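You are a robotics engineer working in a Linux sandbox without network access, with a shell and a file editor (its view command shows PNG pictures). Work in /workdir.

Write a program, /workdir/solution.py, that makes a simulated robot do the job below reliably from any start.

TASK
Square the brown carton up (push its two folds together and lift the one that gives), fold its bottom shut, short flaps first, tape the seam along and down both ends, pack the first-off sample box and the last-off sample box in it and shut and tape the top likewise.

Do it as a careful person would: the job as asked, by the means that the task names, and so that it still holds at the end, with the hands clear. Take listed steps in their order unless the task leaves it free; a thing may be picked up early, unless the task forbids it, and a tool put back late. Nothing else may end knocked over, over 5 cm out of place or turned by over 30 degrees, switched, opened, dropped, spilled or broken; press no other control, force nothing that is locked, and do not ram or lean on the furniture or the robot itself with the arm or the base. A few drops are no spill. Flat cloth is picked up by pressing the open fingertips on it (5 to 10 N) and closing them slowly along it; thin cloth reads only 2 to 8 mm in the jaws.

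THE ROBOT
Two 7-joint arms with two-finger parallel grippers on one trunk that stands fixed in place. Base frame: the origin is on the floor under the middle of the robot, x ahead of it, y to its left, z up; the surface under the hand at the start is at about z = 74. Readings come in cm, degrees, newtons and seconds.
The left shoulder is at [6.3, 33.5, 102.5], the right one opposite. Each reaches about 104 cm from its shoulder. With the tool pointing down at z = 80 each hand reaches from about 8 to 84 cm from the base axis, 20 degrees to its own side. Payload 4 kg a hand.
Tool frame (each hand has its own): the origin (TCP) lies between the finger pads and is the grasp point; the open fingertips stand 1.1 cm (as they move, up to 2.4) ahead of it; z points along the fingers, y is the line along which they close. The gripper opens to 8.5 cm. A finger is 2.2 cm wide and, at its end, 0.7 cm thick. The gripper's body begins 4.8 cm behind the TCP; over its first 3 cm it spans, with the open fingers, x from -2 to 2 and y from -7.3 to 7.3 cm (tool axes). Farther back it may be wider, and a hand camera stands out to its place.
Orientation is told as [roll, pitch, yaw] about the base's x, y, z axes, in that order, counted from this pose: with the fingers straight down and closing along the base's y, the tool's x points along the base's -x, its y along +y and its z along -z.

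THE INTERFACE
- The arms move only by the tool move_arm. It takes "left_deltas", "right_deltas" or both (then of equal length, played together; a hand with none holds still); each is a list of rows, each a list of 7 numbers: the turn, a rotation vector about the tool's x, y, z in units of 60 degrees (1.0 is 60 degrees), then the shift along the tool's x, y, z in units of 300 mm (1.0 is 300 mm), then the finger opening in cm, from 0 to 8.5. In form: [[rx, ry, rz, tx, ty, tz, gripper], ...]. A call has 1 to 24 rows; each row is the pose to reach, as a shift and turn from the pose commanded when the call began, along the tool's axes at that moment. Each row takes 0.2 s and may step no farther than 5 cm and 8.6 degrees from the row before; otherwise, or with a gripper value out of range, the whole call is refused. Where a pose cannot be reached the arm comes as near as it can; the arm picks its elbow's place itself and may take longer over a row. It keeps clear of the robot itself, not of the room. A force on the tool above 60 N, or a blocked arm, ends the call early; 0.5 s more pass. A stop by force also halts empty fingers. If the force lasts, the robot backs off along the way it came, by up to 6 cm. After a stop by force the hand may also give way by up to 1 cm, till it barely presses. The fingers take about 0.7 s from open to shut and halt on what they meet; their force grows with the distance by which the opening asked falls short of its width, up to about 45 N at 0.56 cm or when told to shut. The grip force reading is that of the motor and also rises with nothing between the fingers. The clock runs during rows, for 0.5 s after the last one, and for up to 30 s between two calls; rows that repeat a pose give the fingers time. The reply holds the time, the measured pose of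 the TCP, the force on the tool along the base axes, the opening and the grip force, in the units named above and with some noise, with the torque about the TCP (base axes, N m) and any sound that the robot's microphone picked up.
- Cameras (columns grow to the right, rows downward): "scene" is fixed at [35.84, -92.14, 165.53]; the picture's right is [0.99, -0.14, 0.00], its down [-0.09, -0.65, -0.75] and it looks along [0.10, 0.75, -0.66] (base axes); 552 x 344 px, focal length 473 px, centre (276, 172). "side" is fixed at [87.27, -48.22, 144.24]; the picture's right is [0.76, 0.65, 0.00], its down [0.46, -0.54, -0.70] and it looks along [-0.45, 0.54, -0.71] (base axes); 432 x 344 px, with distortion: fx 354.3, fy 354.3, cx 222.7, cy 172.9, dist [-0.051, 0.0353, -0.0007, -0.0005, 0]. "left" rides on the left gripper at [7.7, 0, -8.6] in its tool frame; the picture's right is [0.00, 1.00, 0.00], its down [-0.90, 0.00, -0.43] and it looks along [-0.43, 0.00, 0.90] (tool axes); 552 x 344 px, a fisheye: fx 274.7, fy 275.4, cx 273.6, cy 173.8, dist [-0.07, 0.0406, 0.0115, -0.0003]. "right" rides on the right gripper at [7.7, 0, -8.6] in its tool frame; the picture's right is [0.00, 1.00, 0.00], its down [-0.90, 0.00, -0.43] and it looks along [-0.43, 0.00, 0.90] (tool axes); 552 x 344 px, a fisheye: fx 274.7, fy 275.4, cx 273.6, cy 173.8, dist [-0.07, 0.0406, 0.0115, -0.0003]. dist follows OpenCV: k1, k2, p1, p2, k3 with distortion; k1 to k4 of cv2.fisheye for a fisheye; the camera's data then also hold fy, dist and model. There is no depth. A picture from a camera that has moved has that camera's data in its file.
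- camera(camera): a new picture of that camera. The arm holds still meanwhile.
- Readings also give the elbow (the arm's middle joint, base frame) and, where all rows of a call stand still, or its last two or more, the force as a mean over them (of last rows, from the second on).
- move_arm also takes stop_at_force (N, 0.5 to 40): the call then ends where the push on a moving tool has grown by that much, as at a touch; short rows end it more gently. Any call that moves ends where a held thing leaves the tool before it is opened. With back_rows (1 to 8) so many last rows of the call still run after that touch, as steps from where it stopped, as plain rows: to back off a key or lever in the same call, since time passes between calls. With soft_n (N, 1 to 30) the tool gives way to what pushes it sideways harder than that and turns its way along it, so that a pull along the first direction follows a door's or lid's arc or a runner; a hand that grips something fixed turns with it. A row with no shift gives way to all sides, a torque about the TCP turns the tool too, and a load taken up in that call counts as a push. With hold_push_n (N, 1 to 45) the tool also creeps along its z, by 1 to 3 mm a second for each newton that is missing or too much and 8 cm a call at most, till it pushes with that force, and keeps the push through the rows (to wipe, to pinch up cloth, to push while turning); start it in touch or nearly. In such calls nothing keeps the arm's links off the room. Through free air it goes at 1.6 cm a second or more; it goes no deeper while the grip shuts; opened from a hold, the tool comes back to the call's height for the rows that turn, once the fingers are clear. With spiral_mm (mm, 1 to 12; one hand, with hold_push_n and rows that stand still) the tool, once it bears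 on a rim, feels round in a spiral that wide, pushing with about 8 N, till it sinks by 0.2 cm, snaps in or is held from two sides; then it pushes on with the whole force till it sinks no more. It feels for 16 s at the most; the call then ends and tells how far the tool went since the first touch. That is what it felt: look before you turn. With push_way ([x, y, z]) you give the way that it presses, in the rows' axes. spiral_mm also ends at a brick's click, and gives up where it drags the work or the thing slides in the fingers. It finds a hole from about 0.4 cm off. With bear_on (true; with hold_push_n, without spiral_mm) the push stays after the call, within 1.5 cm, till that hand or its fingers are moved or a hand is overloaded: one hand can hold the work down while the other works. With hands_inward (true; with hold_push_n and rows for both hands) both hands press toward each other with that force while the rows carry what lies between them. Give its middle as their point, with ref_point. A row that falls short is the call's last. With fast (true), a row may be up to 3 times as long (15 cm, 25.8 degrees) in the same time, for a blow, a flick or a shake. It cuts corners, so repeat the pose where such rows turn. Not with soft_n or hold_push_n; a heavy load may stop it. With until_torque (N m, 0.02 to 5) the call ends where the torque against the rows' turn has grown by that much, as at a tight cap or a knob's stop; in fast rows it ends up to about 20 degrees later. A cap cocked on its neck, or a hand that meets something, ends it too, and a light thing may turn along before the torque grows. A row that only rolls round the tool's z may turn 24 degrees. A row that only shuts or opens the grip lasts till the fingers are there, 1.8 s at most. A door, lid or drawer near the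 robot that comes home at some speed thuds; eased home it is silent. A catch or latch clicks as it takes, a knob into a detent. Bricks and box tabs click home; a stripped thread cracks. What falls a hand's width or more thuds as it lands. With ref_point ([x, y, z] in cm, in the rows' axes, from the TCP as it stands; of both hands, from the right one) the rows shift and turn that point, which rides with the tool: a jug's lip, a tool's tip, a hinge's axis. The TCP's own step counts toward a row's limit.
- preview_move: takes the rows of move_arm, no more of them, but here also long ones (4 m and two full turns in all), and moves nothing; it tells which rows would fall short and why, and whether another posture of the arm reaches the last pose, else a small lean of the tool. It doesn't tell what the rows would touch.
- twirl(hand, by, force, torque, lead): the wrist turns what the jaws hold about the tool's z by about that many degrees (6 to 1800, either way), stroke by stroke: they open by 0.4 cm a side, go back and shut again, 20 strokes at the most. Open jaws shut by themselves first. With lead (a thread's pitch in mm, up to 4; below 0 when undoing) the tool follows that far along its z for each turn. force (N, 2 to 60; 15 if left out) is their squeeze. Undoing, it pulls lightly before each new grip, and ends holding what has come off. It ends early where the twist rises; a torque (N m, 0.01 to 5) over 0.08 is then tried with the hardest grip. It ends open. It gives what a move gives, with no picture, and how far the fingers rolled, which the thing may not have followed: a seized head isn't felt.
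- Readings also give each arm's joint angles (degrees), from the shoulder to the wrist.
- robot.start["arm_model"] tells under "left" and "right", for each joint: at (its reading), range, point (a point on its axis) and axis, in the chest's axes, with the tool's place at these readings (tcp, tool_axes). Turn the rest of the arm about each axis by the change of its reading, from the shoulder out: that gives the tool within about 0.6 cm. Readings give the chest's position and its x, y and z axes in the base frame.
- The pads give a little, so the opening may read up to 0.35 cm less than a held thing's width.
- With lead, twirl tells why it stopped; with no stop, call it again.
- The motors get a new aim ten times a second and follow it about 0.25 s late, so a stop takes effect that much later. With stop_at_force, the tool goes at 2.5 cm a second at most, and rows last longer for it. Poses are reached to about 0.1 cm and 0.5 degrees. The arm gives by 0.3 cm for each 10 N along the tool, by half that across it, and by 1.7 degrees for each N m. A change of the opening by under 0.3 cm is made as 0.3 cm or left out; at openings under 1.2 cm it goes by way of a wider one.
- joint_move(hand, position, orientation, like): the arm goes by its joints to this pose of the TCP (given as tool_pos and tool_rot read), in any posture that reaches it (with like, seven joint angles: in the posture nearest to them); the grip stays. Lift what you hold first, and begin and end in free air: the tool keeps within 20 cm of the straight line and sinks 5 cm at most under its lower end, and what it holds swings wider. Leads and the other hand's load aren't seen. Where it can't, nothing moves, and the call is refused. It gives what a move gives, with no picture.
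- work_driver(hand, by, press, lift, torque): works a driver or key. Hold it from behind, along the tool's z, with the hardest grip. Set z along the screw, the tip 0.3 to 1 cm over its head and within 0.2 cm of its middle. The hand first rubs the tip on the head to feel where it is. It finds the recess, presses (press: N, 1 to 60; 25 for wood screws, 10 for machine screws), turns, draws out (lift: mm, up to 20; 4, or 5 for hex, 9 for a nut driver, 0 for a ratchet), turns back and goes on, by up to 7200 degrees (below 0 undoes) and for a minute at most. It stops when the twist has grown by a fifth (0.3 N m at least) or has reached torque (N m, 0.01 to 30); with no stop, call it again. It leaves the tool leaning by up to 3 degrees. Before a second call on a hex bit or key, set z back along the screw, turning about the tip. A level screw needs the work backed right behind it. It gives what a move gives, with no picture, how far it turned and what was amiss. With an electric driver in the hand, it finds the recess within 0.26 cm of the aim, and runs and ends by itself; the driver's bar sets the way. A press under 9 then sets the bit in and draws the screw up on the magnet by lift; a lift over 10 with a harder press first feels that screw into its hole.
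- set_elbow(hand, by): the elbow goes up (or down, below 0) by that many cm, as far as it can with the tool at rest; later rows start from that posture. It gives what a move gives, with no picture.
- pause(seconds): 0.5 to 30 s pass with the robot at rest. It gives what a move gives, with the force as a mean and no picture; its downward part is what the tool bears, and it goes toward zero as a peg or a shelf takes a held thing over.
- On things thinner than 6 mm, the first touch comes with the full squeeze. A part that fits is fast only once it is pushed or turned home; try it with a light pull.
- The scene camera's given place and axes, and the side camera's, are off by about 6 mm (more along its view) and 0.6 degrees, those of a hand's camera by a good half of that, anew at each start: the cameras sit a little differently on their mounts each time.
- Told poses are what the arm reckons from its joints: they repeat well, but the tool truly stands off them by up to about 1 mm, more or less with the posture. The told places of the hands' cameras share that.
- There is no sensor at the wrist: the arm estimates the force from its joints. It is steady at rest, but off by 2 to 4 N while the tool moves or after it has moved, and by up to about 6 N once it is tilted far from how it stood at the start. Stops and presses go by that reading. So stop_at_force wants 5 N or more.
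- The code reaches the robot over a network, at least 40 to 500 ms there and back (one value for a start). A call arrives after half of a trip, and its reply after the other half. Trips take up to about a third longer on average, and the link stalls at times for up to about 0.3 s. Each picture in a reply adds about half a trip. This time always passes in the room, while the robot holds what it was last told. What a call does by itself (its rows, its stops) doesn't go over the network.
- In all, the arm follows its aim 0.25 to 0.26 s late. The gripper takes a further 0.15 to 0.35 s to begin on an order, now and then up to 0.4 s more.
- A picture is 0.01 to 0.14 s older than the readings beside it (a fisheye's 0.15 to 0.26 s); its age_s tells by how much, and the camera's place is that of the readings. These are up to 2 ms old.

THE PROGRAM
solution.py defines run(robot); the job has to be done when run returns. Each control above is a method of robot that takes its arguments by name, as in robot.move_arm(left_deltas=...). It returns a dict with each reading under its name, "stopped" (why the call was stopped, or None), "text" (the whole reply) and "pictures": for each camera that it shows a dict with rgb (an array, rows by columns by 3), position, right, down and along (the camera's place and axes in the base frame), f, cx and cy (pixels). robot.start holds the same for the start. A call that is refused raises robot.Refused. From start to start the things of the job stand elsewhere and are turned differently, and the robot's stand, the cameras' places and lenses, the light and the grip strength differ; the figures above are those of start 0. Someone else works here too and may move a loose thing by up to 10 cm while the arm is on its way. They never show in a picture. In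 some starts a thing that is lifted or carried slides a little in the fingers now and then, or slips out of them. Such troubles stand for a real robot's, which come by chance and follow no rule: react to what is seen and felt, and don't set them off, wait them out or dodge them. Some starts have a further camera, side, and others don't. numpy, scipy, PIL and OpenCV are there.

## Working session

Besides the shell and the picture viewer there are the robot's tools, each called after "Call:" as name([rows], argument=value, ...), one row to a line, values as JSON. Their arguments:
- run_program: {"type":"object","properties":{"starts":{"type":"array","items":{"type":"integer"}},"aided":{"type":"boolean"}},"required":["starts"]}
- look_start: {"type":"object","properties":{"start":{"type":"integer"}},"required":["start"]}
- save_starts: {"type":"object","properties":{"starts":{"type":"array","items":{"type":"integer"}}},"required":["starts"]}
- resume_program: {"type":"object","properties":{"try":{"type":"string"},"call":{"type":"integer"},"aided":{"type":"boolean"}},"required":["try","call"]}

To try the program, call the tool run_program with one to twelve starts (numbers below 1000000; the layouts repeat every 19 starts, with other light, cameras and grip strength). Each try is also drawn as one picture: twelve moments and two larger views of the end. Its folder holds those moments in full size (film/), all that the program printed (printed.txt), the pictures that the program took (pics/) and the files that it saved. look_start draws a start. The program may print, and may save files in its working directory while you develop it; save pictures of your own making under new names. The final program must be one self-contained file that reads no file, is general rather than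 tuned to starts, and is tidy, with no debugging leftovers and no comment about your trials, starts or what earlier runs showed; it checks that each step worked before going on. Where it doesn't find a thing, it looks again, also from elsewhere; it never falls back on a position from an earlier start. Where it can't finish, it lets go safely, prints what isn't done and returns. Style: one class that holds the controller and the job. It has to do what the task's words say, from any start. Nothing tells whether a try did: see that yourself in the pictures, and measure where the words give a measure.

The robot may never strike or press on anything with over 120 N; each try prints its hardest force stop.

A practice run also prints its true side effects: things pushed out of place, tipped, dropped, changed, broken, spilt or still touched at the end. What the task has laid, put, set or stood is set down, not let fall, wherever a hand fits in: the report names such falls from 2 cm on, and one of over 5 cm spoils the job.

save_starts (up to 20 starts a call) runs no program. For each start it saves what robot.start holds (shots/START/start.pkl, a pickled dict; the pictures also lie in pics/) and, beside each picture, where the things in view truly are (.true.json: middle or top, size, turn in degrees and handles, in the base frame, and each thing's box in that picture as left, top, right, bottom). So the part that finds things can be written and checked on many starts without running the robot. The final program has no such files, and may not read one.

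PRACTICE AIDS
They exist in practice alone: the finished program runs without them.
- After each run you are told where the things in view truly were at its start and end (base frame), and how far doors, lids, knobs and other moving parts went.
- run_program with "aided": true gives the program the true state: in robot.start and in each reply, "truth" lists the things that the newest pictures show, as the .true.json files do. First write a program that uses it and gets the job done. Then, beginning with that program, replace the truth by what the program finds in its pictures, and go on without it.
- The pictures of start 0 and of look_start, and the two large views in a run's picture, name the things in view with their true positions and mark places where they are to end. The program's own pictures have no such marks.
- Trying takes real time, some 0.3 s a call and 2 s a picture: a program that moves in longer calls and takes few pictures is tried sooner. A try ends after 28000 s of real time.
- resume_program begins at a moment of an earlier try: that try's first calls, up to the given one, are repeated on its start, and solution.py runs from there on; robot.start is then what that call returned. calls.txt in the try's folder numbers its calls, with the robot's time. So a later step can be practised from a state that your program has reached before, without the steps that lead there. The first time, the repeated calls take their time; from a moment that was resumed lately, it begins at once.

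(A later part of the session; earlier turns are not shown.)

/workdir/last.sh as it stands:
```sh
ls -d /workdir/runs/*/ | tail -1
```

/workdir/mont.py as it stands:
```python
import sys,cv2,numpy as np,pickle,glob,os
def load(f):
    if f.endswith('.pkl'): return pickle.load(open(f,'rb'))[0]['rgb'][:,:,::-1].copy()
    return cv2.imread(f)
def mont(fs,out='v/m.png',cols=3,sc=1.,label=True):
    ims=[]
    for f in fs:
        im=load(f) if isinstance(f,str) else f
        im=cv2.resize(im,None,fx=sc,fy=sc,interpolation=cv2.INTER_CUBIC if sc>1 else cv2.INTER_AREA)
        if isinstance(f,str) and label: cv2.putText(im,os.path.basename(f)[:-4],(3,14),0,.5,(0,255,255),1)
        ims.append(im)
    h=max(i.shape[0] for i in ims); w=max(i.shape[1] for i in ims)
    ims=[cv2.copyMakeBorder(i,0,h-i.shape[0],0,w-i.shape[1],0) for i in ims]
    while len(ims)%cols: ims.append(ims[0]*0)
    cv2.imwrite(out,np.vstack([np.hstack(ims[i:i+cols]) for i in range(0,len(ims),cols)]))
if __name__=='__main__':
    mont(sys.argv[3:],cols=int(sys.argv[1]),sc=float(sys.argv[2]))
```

View /workdir/v/m.png

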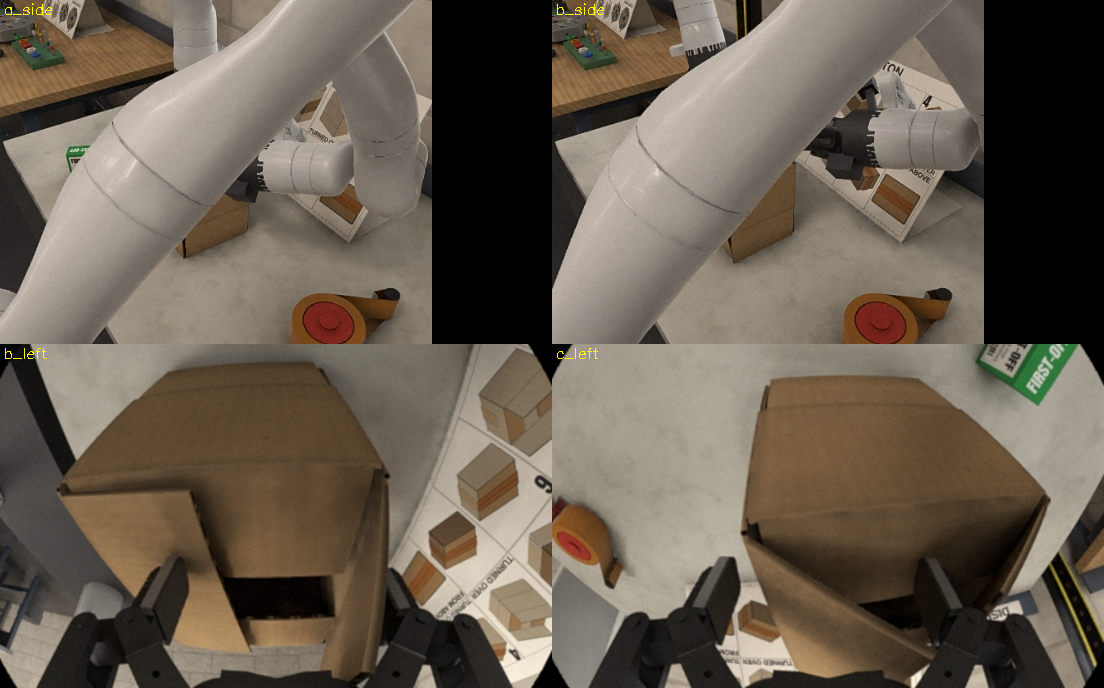

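```bash
cd /workdir && cat base.py && cat mk.sh show.sh
```

```text
import re, numpy as np, cv2, pickle, json
from scipy.spatial.transform import Rotation as Rot
_L=[]
def print(*a):
    if not _L: _L.append(open('log.txt','w'))
    _L[0].write(' '.join(map(str,a))+'\n'); _L[0].flush()
R0=np.diag([-1.,1,-1])
X,Y,Z=np.eye(3)
def unit(v):
    v=np.asarray(v,float); return v/np.linalg.norm(v)
def rot(axis,deg): return Rot.from_rotvec(unit(axis)*np.radians(deg)).as_matrix()
def from_rpy(r): return Rot.from_euler('xyz',r,degrees=True).as_matrix()@R0
def to_rpy(R): return Rot.from_matrix(R@R0.T).as_euler('xyz',degrees=True)
def frame(z,y):
    z=unit(z); y=unit(np.asarray(y,float)-z*np.dot(y,z)); return np.column_stack([np.cross(y,z),y,z])
def angle(A,B): return np.degrees(Rot.from_matrix(A.T@B).magnitude())
def blend(A,B,s): return A@Rot.from_rotvec(Rot.from_matrix(A.T@B).as_rotvec()*s).as_matrix()
H=('left','right')
class Kin:
    def __init__(s,start,h):
        m=start['arm_model'][h]; s.h=h
        C=np.array(start['chest axes']).T; o=np.array(start['chest position'])
        s.at=np.array(m['at']); s.lim=np.array(m['range'])
        s.pt=np.array(m['point'])@C.T+o; s.ax=np.array([unit(a) for a in m['axis']])@C.T
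        s.tcp=C@m['tcp']+o; s.R=C@np.array(m['tool_axes']).T
    def fk(s,q):
        Rs=Rot.from_rotvec(s.ax*np.radians(np.asarray(q)-s.at)[:,None]).as_matrix()
        R=np.eye(3); t=np.zeros(3); pts=[]; axs=[]
        for Ri,p,a in zip(Rs,s.pt,s.ax):
            pts.append(R@p+t); axs.append(R@a)
            t=t+R@(p-Ri@p); R=R@Ri
        return R@s.tcp+t,R@s.R,np.array(pts),np.array(axs)
    def ik(s,p,R,q,bias=0.,n=60):
        q=np.array(q,float)
        for i in range(n):
            tp,tR,pts,axs=s.fk(q)
            e=np.r_[(p-tp)/30,Rot.from_matrix(R@tR.T).as_rotvec()]
            if np.linalg.norm(e)<1e-3 and (not bias or i>n*.6): break
            J=np.vstack([np.cross(axs,tp-pts).T/30,axs.T])
            Ji=J.T@np.linalg.inv(J@J.T+1e-3*np.eye(6))
            d=Ji@e
            if bias and i<n*.6:
                x=(q-s.lim.mean(1))/(np.diff(s.lim)[:,0]/2)
                up=np.cross(axs,pts[3]-pts)[:,2]*(np.arange(7)<3)/40
                d+=(np.eye(7)-Ji@J)@(-x**5+.5*up)*bias
            d*=min(1,.4/max(abs(d).max(),1e-9))
            q=np.clip(q+np.degrees(d),s.lim[:,0],s.lim[:,1])
        return q,np.linalg.norm(e)
    def margin(s,q): return np.min(np.minimum(q-s.lim[:,0],s.lim[:,1]-q))
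    def postures(s,p,R):
        out=[]
        for j5 in(0,-90,90):
          for j6 in (70,-70):
            for j7 in(-100,0,100):
                az=np.degrees(np.arctan2(*(p-s.pt[0])[1::-1]))
                q,e=s.ik(p,R,[-az if s.h=='left' else az,30,0,90,j5,j6,j7],bias=.3)
                if e<5e-3 and all(abs(q-o).max()>15 for o in out): out.append(q)
        return out
class B:
    def __init__(s,robot):
        s.r=robot; s.cmd={}; s.grip={}; s.last=robot.start; s.n=0
        s.kin=KIN(robot)
        for h in H:
            s.sync(h); s.grip[h]=min(8.5,s.last[h+'_finger_gap'])
    def pose(s,h): return np.array(s.last[h+'_tool_pos'],float),from_rpy(s.last[h+'_tool_rot'])
    def force(s,h): return np.array(s.last[h+'_contact_force'],float)
    def sync(s,h): s.cmd[h]=s.pose(h)
    def play(s,paths,**kw):
        """paths: hand -> list of (p,R,g), one per row"""
        n=max(len(v) for v in paths.values())
        paths={h:list(v)+[v[-1]]*(n-len(v)) for h,v in paths.items()}
        for i in range(0,n,24):
            a={}
            for h,v in paths.items():
                p0,Q=s.cmd[h]
                if np.linalg.norm(v[i][0]-p0)>4.95 or angle(v[i][1],Q)>8.55: return s.go(**{h:v[i:] for h,v in paths.items()},step=4.9,turn=8.5,**kw)
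                a[h+'_deltas']=[[*map(float,np.degrees(Rot.from_matrix(Q.T@R).as_rotvec())/60),*map(float,Q.T@(p-p0)/30),float(g)] for p,R,g in v[i:i+24]]
            s.last=s.r.move_arm(**a,**kw)
            for h,v in paths.items():
                p,R,g=v[i:i+24][-1]; s.cmd[h]=(np.array(p,float),R); s.grip[h]=g
                if s.last['stopped'] or 'hold_push_n' in kw or 'soft_n' in kw: s.sync(h)
            ex=[l for l in s.last['text'].split('\n') if not l.startswith(('t:','stops so far','left_','right_','chest','left joints allow','right joints allow'))]
            ex=[l for l in ex if 'stops so far' not in l]
            if ex: print('   >>',' / '.join(ex)[:200].replace('; the commanded pose is now the measured one',''))
            for h in paths:
                p,R=s.pose(h)
                if 'commanded pose is now' in s.last['text'] or 'short' in s.last['text']:
                    s.sync(h)
            if s.last['stopped']:
                if 'left the tool' in s.last['stopped']:
                    k=i+int(re.search(r'row (\d+)',s.last['stopped']).group(1))
                    rest={h:[v[min(k,n-1)]]+v[k+1:] for h,v in paths.items()}
                    return s.go(**{h:rest[h] for h in rest},**kw)
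                return False
        return True
    def go(s,step=4.,turn=8.,hold=0,**kw):
        """left=(p,R,g) or a list of them; None keeps"""
        goals={h:kw.pop(h) for h in H if h in kw}
        goals={h:(g if isinstance(g,list) else [g]) for h,g in goals.items()}
        cur={h:(*s.cmd[h],s.grip[h]) for h in goals}
        paths={h:[] for h in goals}
        for k in range(max(len(g) for g in goals.values())):
            nxt={}
            for h,g in goals.items():
                w=list(g[min(k,len(g)-1)])+[None]*3
                nxt[h]=tuple(c if x is None else (np.array(x,float) if j<2 else x) for j,(c,x) in enumerate(zip(cur[h],w)))
            n=max(max(np.linalg.norm(nxt[h][0]-cur[h][0])/step,angle(nxt[h][1],cur[h][1])/turn) for h in goals)
            n=max(1,int(np.ceil(n-1e-6)))
            for h in goals:
                for i in range(1,n+1):
                    paths[h].append((cur[h][0]+(nxt[h][0]-cur[h][0])*i/n,blend(cur[h][1],nxt[h][1],i/n),nxt[h][2]))
            cur=nxt
        for h in goals: paths[h]+=[paths[h][-1]]*hold
        return s.play(paths,**kw)
    def jump(s,h,p,R,like=None):
        k=s.kin[h]; p=np.array(p,float)
        if like is None:
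            c=k.postures(p,R); c.sort(key=lambda q:-min(k.margin(q),40)+(q[5]<0)*30+abs(q[4])/10); like=c[0]
        else: like=k.ik(p,R,like,bias=.1)[0]
        s.joints(h,p,R,np.array(like,float))
    def joints(s,h,p,R,like,depth=0):
        k=s.kin[h]
        try: s.last=s.r.joint_move(hand=h,position=p.tolist(),orientation=to_rpy(R).tolist(),like=[float(x) for x in like])
        except s.r.Refused:
            if depth>1: raise
            q=(np.array(s.last[h+'_joint angles'])+like)/2; mp,mR=k.fk(q)[:2]; lo=min(p[2],s.pose(h)[0][2])
            if mp[2]<lo: mp[2]=lo; q=k.ik(mp,mR,q)[0]
            print('   split',mp.round())
            s.joints(h,mp,mR,q,depth+1); s.joints(h,p,R,like,depth+1); return
        s.sync(h); print('jump',h,np.round(like),s.last[h+'_joint angles'],s.last['stopped'])
    def cam(s,c):
        r=s.r.camera(camera=c); s.last={**s.last,**r}
        return r['pictures'][c]
    def snap(s,name,cams=('scene','side')):
        for c in cams:
            try: p=s.cam(c)
            except s.r.Refused: continue
            pickle.dump((p,s.last.get('truth')),open(f'{name}_{c}.pkl','wb'))
    def say(s,tag='',hands=H):
        L=s.last
        f=lambda v,n=1:','.join('%.*f'%(n,x) for x in v)
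        print(tag,'t%.0f'%L['t'],*['|%s %s F %s g%.1f'%(h[0],f(L[h+'_tool_pos']),f(L[h+'_contact_force'],0),L[h+'_finger_gap']) for h in hands],s.angs())
    def truth(s):
        return {t['name']:t for t in s.last['truth']}
    def angs(s):
        if 'truth' not in s.last: return ''
        T=s.truth(); c=T.get('brown carton',{}); g=lambda n:('%.0f'%T['brown carton '+n]['now'] if 'brown carton '+n in T else '-')
        w=[T['brown carton '+n]['now'] for n in('right wall','left wall') if 'brown carton '+n in T]+[180-T['brown carton '+n]['now'] for n in('back wall',) if 'brown carton '+n in T]
        return '|C %s y%s t%s W%s B %s T %s'%(','.join(map(str,c.get('centre',[]))),c.get('yaw'),c.get('tilt'),'%.1f'%w[0] if w else '-',*[','.join(g(n+' '+e+' flap') for n in('left','right','front','back')) for e in('bottom','top')])
def lead(g): return float(np.interp(g,[0,2.5,5,7,8.5],[2.4,2.35,2.08,1.6,1.1]))
MODEL={'arm_model': {'left': {'at': [28.95, 26.38, 50.71, 87.4, -20.79, 76.11, -156.23], 'range': [[-175.0, 175.0], [-126.0, 126.0], [-175.0, 175.0], [2.0, 145.0], [-175.0, 175.0], [-117.0, 117.0], [-175.0, 175.0]], 'point': [[6.0, 33.0, -12.84], [6.26, 33.47, 0.0], [14.75, 29.5, 18.85], [23.12, 24.41, 37.48], [41.81, 32.03, 32.25], [51.22, 36.17, 29.7], [51.23, 36.14, 12.96]], 'axis': [[0.0, 0.0, -1.0], [0.4841, 0.875, 0.0], [0.3887, -0.2151, 0.8959], [-0.3002, 0.8897, 0.3438], [0.8878, 0.3925, -0.2404], [-0.4045, 0.9146, -0.0007], [-0.0001, -0.0008, -1.0]], 'slides': [False, False, False, False, False, False, False], 'tcp': [51.23, 36.13, -1.25], 'tool_axes': [[-1.0, -0.0015, 0.0001], [-0.0015, 1.0, -0.0008], [-0.0001, -0.0008, -1.0]]}, 'right': {'at': [-13.58, 32.07, -50.76, 82.84, 25.09, 76.81, 141.42], 'range': [[-175.0, 175.0], [-126.0, 126.0], [-175.0, 175.0], [2.0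, 145.0], [-175.0, 175.0], [-117.0, 117.0], [-175.0, 175.0]], 'point': [[6.0, -33.0, -12.84], [5.87, -33.52, 0.0], [16.58, -36.76, 17.83], [27.13, -38.9, 35.92], [42.7, -25.76, 31.43], [50.75, -19.32, 29.02], [50.77, -19.33, 12.28]], 'axis': [[0.0, 0.0, 1.0], [0.2347, 0.9721, 0.0], [-0.5162, 0.1247, -0.8474], [-0.4894, 0.769, 0.4113], [-0.7617, -0.6066, 0.2277], [-0.6233, 0.782, -0.0018], [-0.0016, 0.0011, 1.0]], 'slides': [False, False, False, False, False, False, False], 'tcp': [50.79, -19.34, -1.93], 'tool_axes': [[-1.0, 0.0004, -0.0016], [0.0004, 1.0, -0.0011], [0.0016, -0.0011, -1.0]]}}, 'chest axes': [[1.0, 0.0, 0.0], [0.0, 1.0, 0.0], [0.0, 0.0, 1.0]], 'chest position': [-0.01, 0.01, 102.48]}
def KIN(robot): return {h:Kin(MODEL,h) for h in H}

def look(eye,at,up=Z):
    """tool pose that puts the hand camera at eye, looking at `at`, camera above the fingers"""
    f=unit(np.asarray(at,float)-eye); d=unit(up-f*np.dot(up,f))
    x=-.43*f+.903*d; z=.903*f+.43*d; R=frame(z,np.cross(z,x))
    return np.asarray(eye,float)-R@[7.7,0,-8.6],R

LOC={'front bottom flap':(0,-5.05,-7),'front top flap':(0,5.05,-7),'back bottom flap':(0,-5.05,7),'back top flap':(0,5.05,7),
 'left bottom flap':(-10,-5.05,0),'left top flap':(-10,5.05,0),'right bottom flap':(10,-5.05,0),'right top flap':(10,5.05,0),'right wall':(10,0,-7),'back wall':(10,0,7),'left wall':(-10,0,7)}
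def carton(b):
    T=b.truth(); A=[];P=[]
    for n,l in LOC.items():
        if 'brown carton '+n in T: A.append(l); P.append(T['brown carton '+n]['pivot'])
    A=np.array(A,float); P=np.array(P); r,e=Rot.align_vectors(P-P.mean(0),A-A.mean(0)); M=r.as_matrix()
    o=P.mean(0)-M@A.mean(0)
    print('   carton',o.round(1),'u',M[:,0].round(2),'v',M[:,1].round(2),'e %.2f n%d'%(e/len(A)**.5,len(A)))
    return o,M
def track(k,poses,q):
    m=99
    for (p0,A,*_),(p1,Bq,*_) in zip([poses[0]]+poses,poses):
        n=int(max(np.linalg.norm(p1-p0)/8,angle(A,Bq)/20))+1
        for s in np.linspace(0,1,n+1)[1:]:
            q,e=k.ik(p0+(p1-p0)*s,blend(A,Bq,s),q,bias=.05,n=20); m=min(m,k.margin(q) if e<.01 else -100*e)
    return m,q
def best(k,poses):
    c=[(track(k,poses,q)[0],q) for q in k.postures(*poses[0][:2])]
    m,q=max(c,key=lambda c:min(c[0],30)-(c[1][5]<0)*15-abs(c[1][4])/20)
    print('   posture',k.h,round(m),q.round()); return q
def squeeze(side,at,u,psi,gap,g=6.,gam=32):
    """hand on the end wall at side (+1 = along u); psi = lean about u"""
    w=side*u*np.cos(np.radians(gam))+np.sin(np.radians(gam))*(rot(u,psi)@Z)
    R=frame(-w,np.cross(u,w)); R=R if R[2,0]>0 else R*[-1,-1,1]
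    return at+side*u*(10.35+gap)-R[:,2]*lead(g)-R[:,0]*1.1,R,g
def swing_path(A,Bq,p0,p1,extra):
    ax=np.cross(A[:,2],Bq[:,2]); tilt=np.degrees(np.arctan2(np.linalg.norm(ax),A[:,2]@Bq[:,2])); ax=ax if tilt>.01 else X
    D=(rot(ax,tilt)@A).T@Bq; tw=np.degrees(np.arctan2(D[1,0],D[0,0])); tw-=extra*360*np.sign(tw)
    n=int(max(np.linalg.norm(p1-p0)/4.5,np.hypot(tilt,tw)/8.3))+1
    return [(p0+(p1-p0)*s,rot(ax,tilt*s)@A@rot(Z,tw*s)) for s in np.linspace(0,1,n+1)[1:]]
def swing(b,then={},**goals):
    paths={}
    for h,(p,R,g) in goals.items():
        c=[]
        for e in (0,1):
            P=swing_path(b.cmd[h][1],R,b.cmd[h][0],np.array(p,float),e)
            m,q=track(b.kin[h],P[::3]+P[-1:]+then.get(h,[]),b.last[h+'_joint angles']); c.append((min(m,15)-e,m,q,P))
            if m>=15: break
        _,m,q,P=max(c,key=lambda c:c[0]); paths[h]=[(*w,b.grip[h] if g is None else g) for w in P]
        if m<8: print('   swing',h,'margin',round(m),q.round())
    return b.play(paths)
B.swing=swing
def joints(b): print('   q',*[np.round(b.last[h+'_joint angles']).astype(int).tolist()+np.round(b.last[h+'_elbow']).astype(int).tolist() for h in H])
S={'left':-1,'right':1}
def cosd(a): return np.cos(np.radians(a))
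def sind(a): return np.sin(np.radians(a))
#!/bin/bash
# mk.sh "steps" files...
s="$1"; shift
( cat /workdir/base.py "$@"; echo "STEPS='$s'" ) > /workdir/solution.py
date +%T
#!/bin/bash
d=$(/workdir/last.sh); echo $d $(date +%T); cut -c1-230 $d/log.txt; tail -1 $d/calls.txt
ls $d/*.pkl >/dev/null 2>&1 && python3 /workdir/mont.py ${1:-4} ${2:-1} $(ls -tr $d/*.pkl)
true
```

```bash
cd /workdir && cat p.py && cat cam.py && cat off.py && cat mont.py && ls runs && nproc && free -g
```

```text
def square(b):
    T=b.truth(); c=np.array(T['brown carton']['centre']); c[2]=74
    u=rot(Z,T['brown carton']['yaw'])@X; v=np.cross(Z,u)
    P=lambda a,z: c+a*u+z*Z
    g=5.; gr=4.5
    def side(s,deg,a,z):
        R=frame(-Z*cosd(deg)-s*u*sind(deg),-v*s)
        return P(a,z)-R[:,2]*lead(g)+R[:,0]*1.1+Z*max(0,-2.2*R[2,0]),R,g
    L=lambda a,z,deg=7: side(-1,deg,a,z)
    Rt=lambda a,z,deg=-6: side(1,deg,a,z)
    b.swing(left=L(-12,14),right=Rt(25,14)); joints(b)
    b.go(left=L(-11,2),right=Rt(25,2))
    b.go(left=[L(-11,-.05),L(-9.6,-.05)],right=[Rt(25,.15),Rt(23.5,.15)],step=1.)
    b.go(left=[L(-9.4,-.05),L(-7.3,-.05)],right=[Rt(23.3,2),Rt(21.2,2)],step=.3,hold=2); b.say('open')
    W=lambda: b.truth()['brown carton left wall']['now']
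    assert W()>4
    b.go(left=L(-9.4,.05),right=Rt(23.,3),step=.5)
    arc=lambda th,du,drop,deg: Rt(10+14*cosd(th)+du,14*sind(th)-drop+.3,deg)
    b.go(left=[L(-9.4,.05)]*4+[L(-9.9,.15,30)],right=[arc(t,-.6,.5,-6) for t in (20,30,40,50)]+[arc(t,0,1.5,0) for t in (60,70,80,90)],step=1.5); b.say('90')
    b.go(right=[arc(t,.5,1.5,0) for t in (75,60,45,30)]+[Rt(24,8,0),Rt(24,13,0)],step=3)
    e=u*cosd(20)-Z*sind(20); RR=frame(-u*sind(20)-Z*cosd(20),e)
    tip=lambda p: (p-RR[:,2]*lead(gr)-e*gr/2,RR,gr)
    b.swing(right=tip(P(24,13))); b.say('rest'); joints(b)
    def fold(th,press=0,du=0): return tip(P(10+14*cosd(th)-.3+max(0,-1.5*cosd(th)/sind(th))+du,14*sind(th)+.78-1.54-press))
    b.go(right=[fold(30,0,1.5)]+[fold(t) for t in (30,45,60,75,90)]+[fold(90,.8)],step=1.5); b.say('held')
    b.go(left=[L(-12,2,30),L(-15,20,30),L(-28,22,20)])
    b.go(right=[fold(t,.6) for t in (100,110,120,127,132)],step=1); b.say('over')
    b.go(right=[fold(t,-1.5) for t in (130,110,100,90,80)]+[tip(P(17,22))],step=2); b.say('squared')
def turn(b,o2,u2,sense,ext,ext2,up=1.5,p0=None):
    """quarter turn about u; ext = half extents (down, horizontal toward the side that ends below)"""
    o,M=carton(b); u=unit(M[:,0]*[1,1,0]); u=u*np.sign(-u[1])
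    at=o+up*Z; p0=-sense*25 if p0 is None else p0
    o2=np.array([*o2,o[2]])
    def pose(h,s,lift,gap=-.35):
        Q=rot(Z,s*np.degrees(np.arcsin(np.cross(u,u2)[2])))@rot(u,sense*90*s)
        p,R,g=squeeze(S[h],at,u,p0,gap)
        return o+(o2-o)*s+Z*lift+Q@(p-o),Q@R,g
    need=lambda s: ext2*sind(90*s)+ext*cosd(90*s)-ext
    way={h:[pose(h,0,0,2.5),pose(h,0,0),pose(h,0,1.5)]+[pose(h,s,need(s)+1.5) for s in np.linspace(0,1,7)[1:]] for h in H}
    b.swing(then=way,**{h:pose(h,0,8,4) for h in H}); joints(b)
    b.go(**{h:[way[h][0],pose(h,0,0,.5)] for h in H},step=3)
    b.go(**{h:way[h][1] for h in H},step=.3,hold=1); b.say('squeeze')
    b.go(**{h:way[h][2:] for h in H},step=2,turn=6); b.say('turned'); joints(b)
    b.go(**{h:[pose(h,1,need(1)+.05)]*2+[pose(h,1,need(1)+.05,.5),pose(h,1,need(1)+1,3)] for h in H},step=.8)
    b.go(**{h:pose(h,1,need(1)+10,6) for h in H}); b.say('off')
def stand(b): turn(b,(45,0),-Y,-1,7.35,12.05)
def topface(b):
    o,M=carton(b); u=unit(M[:,0]*[1,1,0]); u=u*np.sign(u[0]-u[1]); return o+5.05*Z,u,np.cross(Z,u)
def slide(b,C=(46,9),az=-8):
    top,u,n=topface(b); u2=rot(Z,az)@X; ang=np.degrees(np.arctan2(np.cross(u,u2)[2],u@u2))
    R=frame(-Z,-u); R=R if R[0,0]>0 else R*[-1,-1,1]
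    def pose(s,dz=0,g=0):
        Q=rot(Z,ang*s); return top+(np.array([*C,top[2]])-top)*s-10.17*Q@u+(4.8+dz)*Z,Q@R,g
    b.swing(left=pose(0,7,5),right=(np.array([45,-28,106.]),frame(-Z,-Y),0))
    b.go(left=pose(0,0,5),step=2); b.go(left=pose(0),hold=3); b.say('pinch')
    b.go(left=[pose(s) for s in np.linspace(0,1,13)[1:]],turn=6,hold=1); b.say('slid')
    b.go(left=pose(1,0,3),hold=2); b.go(left=pose(1,7,3)); b.say('off'); joints(b)
    T=b.truth(); print({k[13:]:t['pivot'] for k,t in T.items() if 'pivot' in t})
def flap_pose(hinge,w,th,r=4.5,lean=15):
    z=-Z*cosd(lean)-w*sind(lean)
    R=frame(z,np.cross(w,z)); R=R if R[:,0]@w>0 else R*[-1,-1,1]
    d=Z*cosd(th)-w*sind(th); n=w*cosd(th)+Z*sind(th)
    return hinge+r*d+.35*n-z*2.4-R[:,0]*1.1*np.clip(-5*(R[:,0]@n),-1,1),R,0.
def shorts(b):
    top,u,n=topface(b); f=lambda h,t: flap_pose(top+S[h]*10*u-.35*Z,S[h]*u,t,lean=20)
    b.swing(**{h:(f(h,-25)[0]+5*Z,*f(h,0)[1:]) for h in H}); joints(b)
    def do(ths): b.go(**{h:[f(h,t) for t in ths] for h in H},step=1.5); b.say(ths[-1])
    do((-25,0,15,30,45,60,75,90,105,118)); b.last=b.r.pause(seconds=30); do((105,90,75,60,45))
    b.go(**{h:(b.cmd[h][0]+7*Z,) for h in H})
def longs(b):
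    top,u,n=topface(b)
    Rp=frame(-u*sind(62)-Z*cosd(62),n); Rp=Rp if Rp[2,0]>0 else Rp*[-1,-1,1]
    def f(t,g=0,back=0):
        Q=rot(np.cross(Z,n),t); return top-7*n+Q@(-.17*n+9.6*u+5*Z-back*Rp[:,2]),Q@Rp,g
    R=frame(-Z,u); R=R if R[:,0]@n>0 else R*[-1,-1,1]
    L=lambda z:(top+2.8*n+(z+1.1)*Z,R,8.5)
    b.swing(left=L(10),right=(f(0,3,6)[0]+4*Z,Rp,3.)); joints(b)
    b.go(left=L(5),right=f(0,3,5)); b.go(left=L(-.7),step=1.5); b.say('shorts held')
    b.go(right=f(0,3),step=1.5); b.go(right=f(0),hold=3); b.say('pinched')
    b.go(right=[f(t) for t in (10,20)],turn=5); b.say(20)
    b.go(right=[f(t) for t in (30,40,50)],turn=5); b.say(50); b.snap('a',['side'])
    assert b.truth()['brown carton front bottom flap']['now']>30
    z=-Z*cosd(20)+u*sind(20); R2=frame(z,n); R2=R2 if R2[:,0]@u<0 else R2*[-1,-1,1]
    def L2(y,h): return top-5*u+(y-4.25)*n+(h+.38)*Z-z*1.1,R2,8.5
    b.go(left=L(10)); b.say('left up')
    b.swing(left=L2(9.5,10)); joints(b)
    b.go(left=[L2(9.5,5),L2(7.35,5.3),L2(6,5.2),L2(4.8,4.4),L2(4.25,3.2),L2(4.25,2.4)],step=1); b.say('folded')
    b.go(right=f(50,1.5),hold=2); b.go(right=[f(50,1.5,5),(f(50,1.5,8)[0]+5*Z,)],step=2); b.say('right off')
    b.go(left=L2(4.25,1),step=1); b.say('1')
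    b.go(left=L2(4.25,-.6),step=.3,hold=2); b.say('pressed'); print(b.pose('left')[0]-L2(4.25,0)[0]); b.snap('b',['side','left'])
    b.last=b.r.pause(seconds=25)
def yaw(b,C=(45,7),az=-12):
    b.go(left=(b.cmd['left'][0]+9*Z,)); b.say('released')
    top,u,n=topface(b); u2=rot(Z,az)@X; ang=np.degrees(np.arctan2(np.cross(u,u2)[2],u@u2))
    def pose(h,s,gap,dz=0):
        w=S[h]*u; R=frame(-Z*cosd(4)-w*sind(4),np.cross(w,Z)); R=R if R[:,0]@w>0 else R*[-1,-1,1]
        p=w*(10.35+gap)+(dz-3)*Z-R[:,2]*lead(6)+R[:,0]*1.1; Q=rot(Z,ang*s)
        return top+(np.array([*C,top[2]])-top)*s+Q@p,Q@R,6.
    way={h:[pose(h,s,-.3,.5) for s in np.linspace(0,1,10)] for h in H}
    b.swing(then=way,**{h:pose(h,0,2,11) for h in H})
    b.go(**{h:[pose(h,0,2),pose(h,0,.4)] for h in H},step=3); b.go(**{h:pose(h,0,-.3) for h in H},step=.3); b.say('squeeze')
    b.go(**way,turn=6); b.say('yawed'); joints(b)
    b.go(**{h:[pose(h,1,-.3,0)]*2+[pose(h,1,.5),pose(h,1,2)] for h in H},step=1)
    b.go(left=pose('left',1,2,11),right=[(pose('right',1,2,2)[0]-14*Y,),(pose('right',1,2,14)[0]-30*Y-8*X,)]); b.say('off')
def straddle(b):
    top,u,n=topface(b)
    z=-Z*cosd(20)+u*sind(20); R2=frame(z,n); R2=R2 if R2[:,0]@u<0 else R2*[-1,-1,1]
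    def L2(h): return top-6*u+(h+.38)*Z-z*1.1,R2,8.5
    b.swing(left=L2(9)); b.go(left=L2(1.5),step=1.5); b.say('half')
    b.go(left=L2(-.6),step=.3); b.say('pressed'); print(b.pose('left')[0]-L2(0)[0]); b.snap('c',['left'])
BETA=-15; GA=-4.2
def grasp(Gm,G):
    R=frame(Gm[:,0]*sind(BETA)-Z*cosd(BETA),-Gm[:,1]); return G+Gm@[GA,-1.76,0],R
GP,GR=grasp(np.eye(3),np.zeros(3))
def gun(at,t,s):
    c=np.cross(Z,s); A=-Z*cosd(t)+s*sind(t); Q=np.column_stack([A,np.cross(c,A),c])
    return at+Q@(GP-[14.15,-5.05,0]),Q@GR,0.
def pick(b):
    G=np.array([42.8,-39.1,76.9]); p,R=grasp(rot(Z,19),G)
    b.swing(right=(p+14*Z,R,4.2)); b.go(right=(p+4*Z,)); b.go(right=(p,),step=1.5); b.say('at gun'); b.go(right=(None,None,0),hold=4); b.say('grip',['right'])
    b.go(right=(p+16*Z,),step=2); print(b.truth().get('red tape gun')); joints(b)
    top,u,n=topface(b); s=-u
    b.go(right=[gun(top+12*u-24*n+3*Z,-35,s),gun(top+13.5*u-14*n+2*Z,5,s),gun(top+13.5*u+2*Z,5,s)]); joints(b); b.say('ready'); print(b.truth().get('red tape gun'))
def run(robot):
    b=B(robot)
    for h in H:
        if b.grip[h]<.3 or b.last[h+'_grasp_force']>15: b.grip[h]=0.
    for f in STEPS.split(): print('==',f); globals()[f](b)
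def project(pic,P):
    d=np.asarray(P,float)-pic['position']
    x,y,z=d@pic['right'],d@pic['down'],d@pic['along']
    k=pic.get('dist'); fy=pic.get('fy',pic['f'])
    if pic.get('model')=='fisheye':
        r=np.maximum(np.hypot(x,y),1e-9); t=np.arctan2(r,z); t2=t*t
        s=t*(1+t2*(k[0]+t2*(k[1]+t2*(k[2]+t2*k[3]))))/r; a,b=x*s,y*s
    else:
        z=np.maximum(z,1e-3); a,b=x/z,y/z
        if k is not None:
            r2=np.minimum(a*a+b*b,2); s=1+r2*(k[0]+r2*(k[1]+r2*k[4]))
            a,b=a*s+2*k[2]*a*b+k[3]*(r2+2*a*a),b*s+k[2]*(r2+2*b*b)+2*k[3]*a*b
    return np.stack([pic['cx']+pic['f']*a,pic['cy']+fy*b],-1)
def rays(pic,px):
    px=np.asarray(px,float).reshape(-1,1,2)
    K=np.array([[pic['f'],0,pic['cx']],[0,pic.get('fy',pic['f']),pic['cy']],[0,0,1]])
    if pic.get('model')=='fisheye': n=cv2.fisheye.undistortPoints(px,K,np.array(pic['dist']))
    else: n=cv2.undistortPoints(px,K,np.array(pic.get('dist',np.zeros(5))))
    n=n.reshape(-1,2); d=n[:,:1]*pic['right']+n[:,1:]*pic['down']+pic['along']
    return d/np.linalg.norm(d,axis=1,keepdims=True)
def ortho(pic,o,a,b,ra,rb,res=.05):
    A,Bb=np.meshgrid(np.arange(*ra,res),np.arange(rb[1],rb[0],-res))
    px=project(pic,o+A[...,None]*a+Bb[...,None]*b).astype(np.float32)
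    return cv2.remap(pic['rgb'],px[...,0],px[...,1],cv2.INTER_CUBIC)
def grid(im,ra,rb,res=.05,st=2):
    im=im.copy()
    for x in range(int(np.ceil(ra[0]/st))*st,int(ra[1]),st):
        c=int((x-ra[0])/res); cv2.putText(im,str(x),(c-6,10),0,.35,(0,0,255),1)
        for y in range(int(np.ceil(rb[0]/st))*st,int(rb[1]),st):
            r=int((rb[1]-y)/res); cv2.drawMarker(im,(c,r),(0,255,255),0,4); cv2.putText(im,str(y),(0,r+4),0,.35,(0,0,255),1)
    return im
exec(open('/workdir/base.py').read().replace('def print','def _p')); exec(open('/workdir/cam.py').read())
np.set_printoptions(precision=1,suppress=True,linewidth=170)
K=KIN(None)
import sys,cv2,numpy as np,pickle,glob,os
def load(f):
    if f.endswith('.pkl'): return pickle.load(open(f,'rb'))[0]['rgb'][:,:,::-1].copy()
    return cv2.imread(f)
def mont(fs,out='v/m.png',cols=3,sc=1.,label=True):
    ims=[]
    for f in fs:
        im=load(f) if isinstance(f,str) else f
        im=cv2.resize(im,None,fx=sc,fy=sc,interpolation=cv2.INTER_CUBIC if sc>1 else cv2.INTER_AREA)
        if isinstance(f,str) and label: cv2.putText(im,os.path.basename(f)[:-4],(3,14),0,.5,(0,255,255),1)
        ims.append(im)
    h=max(i.shape[0] for i in ims); w=max(i.shape[1] for i in ims)
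    ims=[cv2.copyMakeBorder(i,0,h-i.shape[0],0,w-i.shape[1],0) for i in ims]
    while len(ims)%cols: ims.append(ims[0]*0)
    cv2.imwrite(out,np.vstack([np.hstack(ims[i:i+cols]) for i in range(0,len(ims),cols)]))
if __name__=='__main__':
    mont(sys.argv[3:],cols=int(sys.argv[1]),sc=float(sys.argv[2]))
002_start0
003_start0
004_start3
005_start3
006_start3
007_start3
008_start3
009_start8
010_start3
011_start3
012_start3
013_start3
014_start3
015_start3
016_start3
017_start3
018_start3
019_start3
020_start3
021_start3
2
               total        used        free      shared  buff/cache   available
Mem:               3           0           3           0           0           3
Swap:              0           0           0
```

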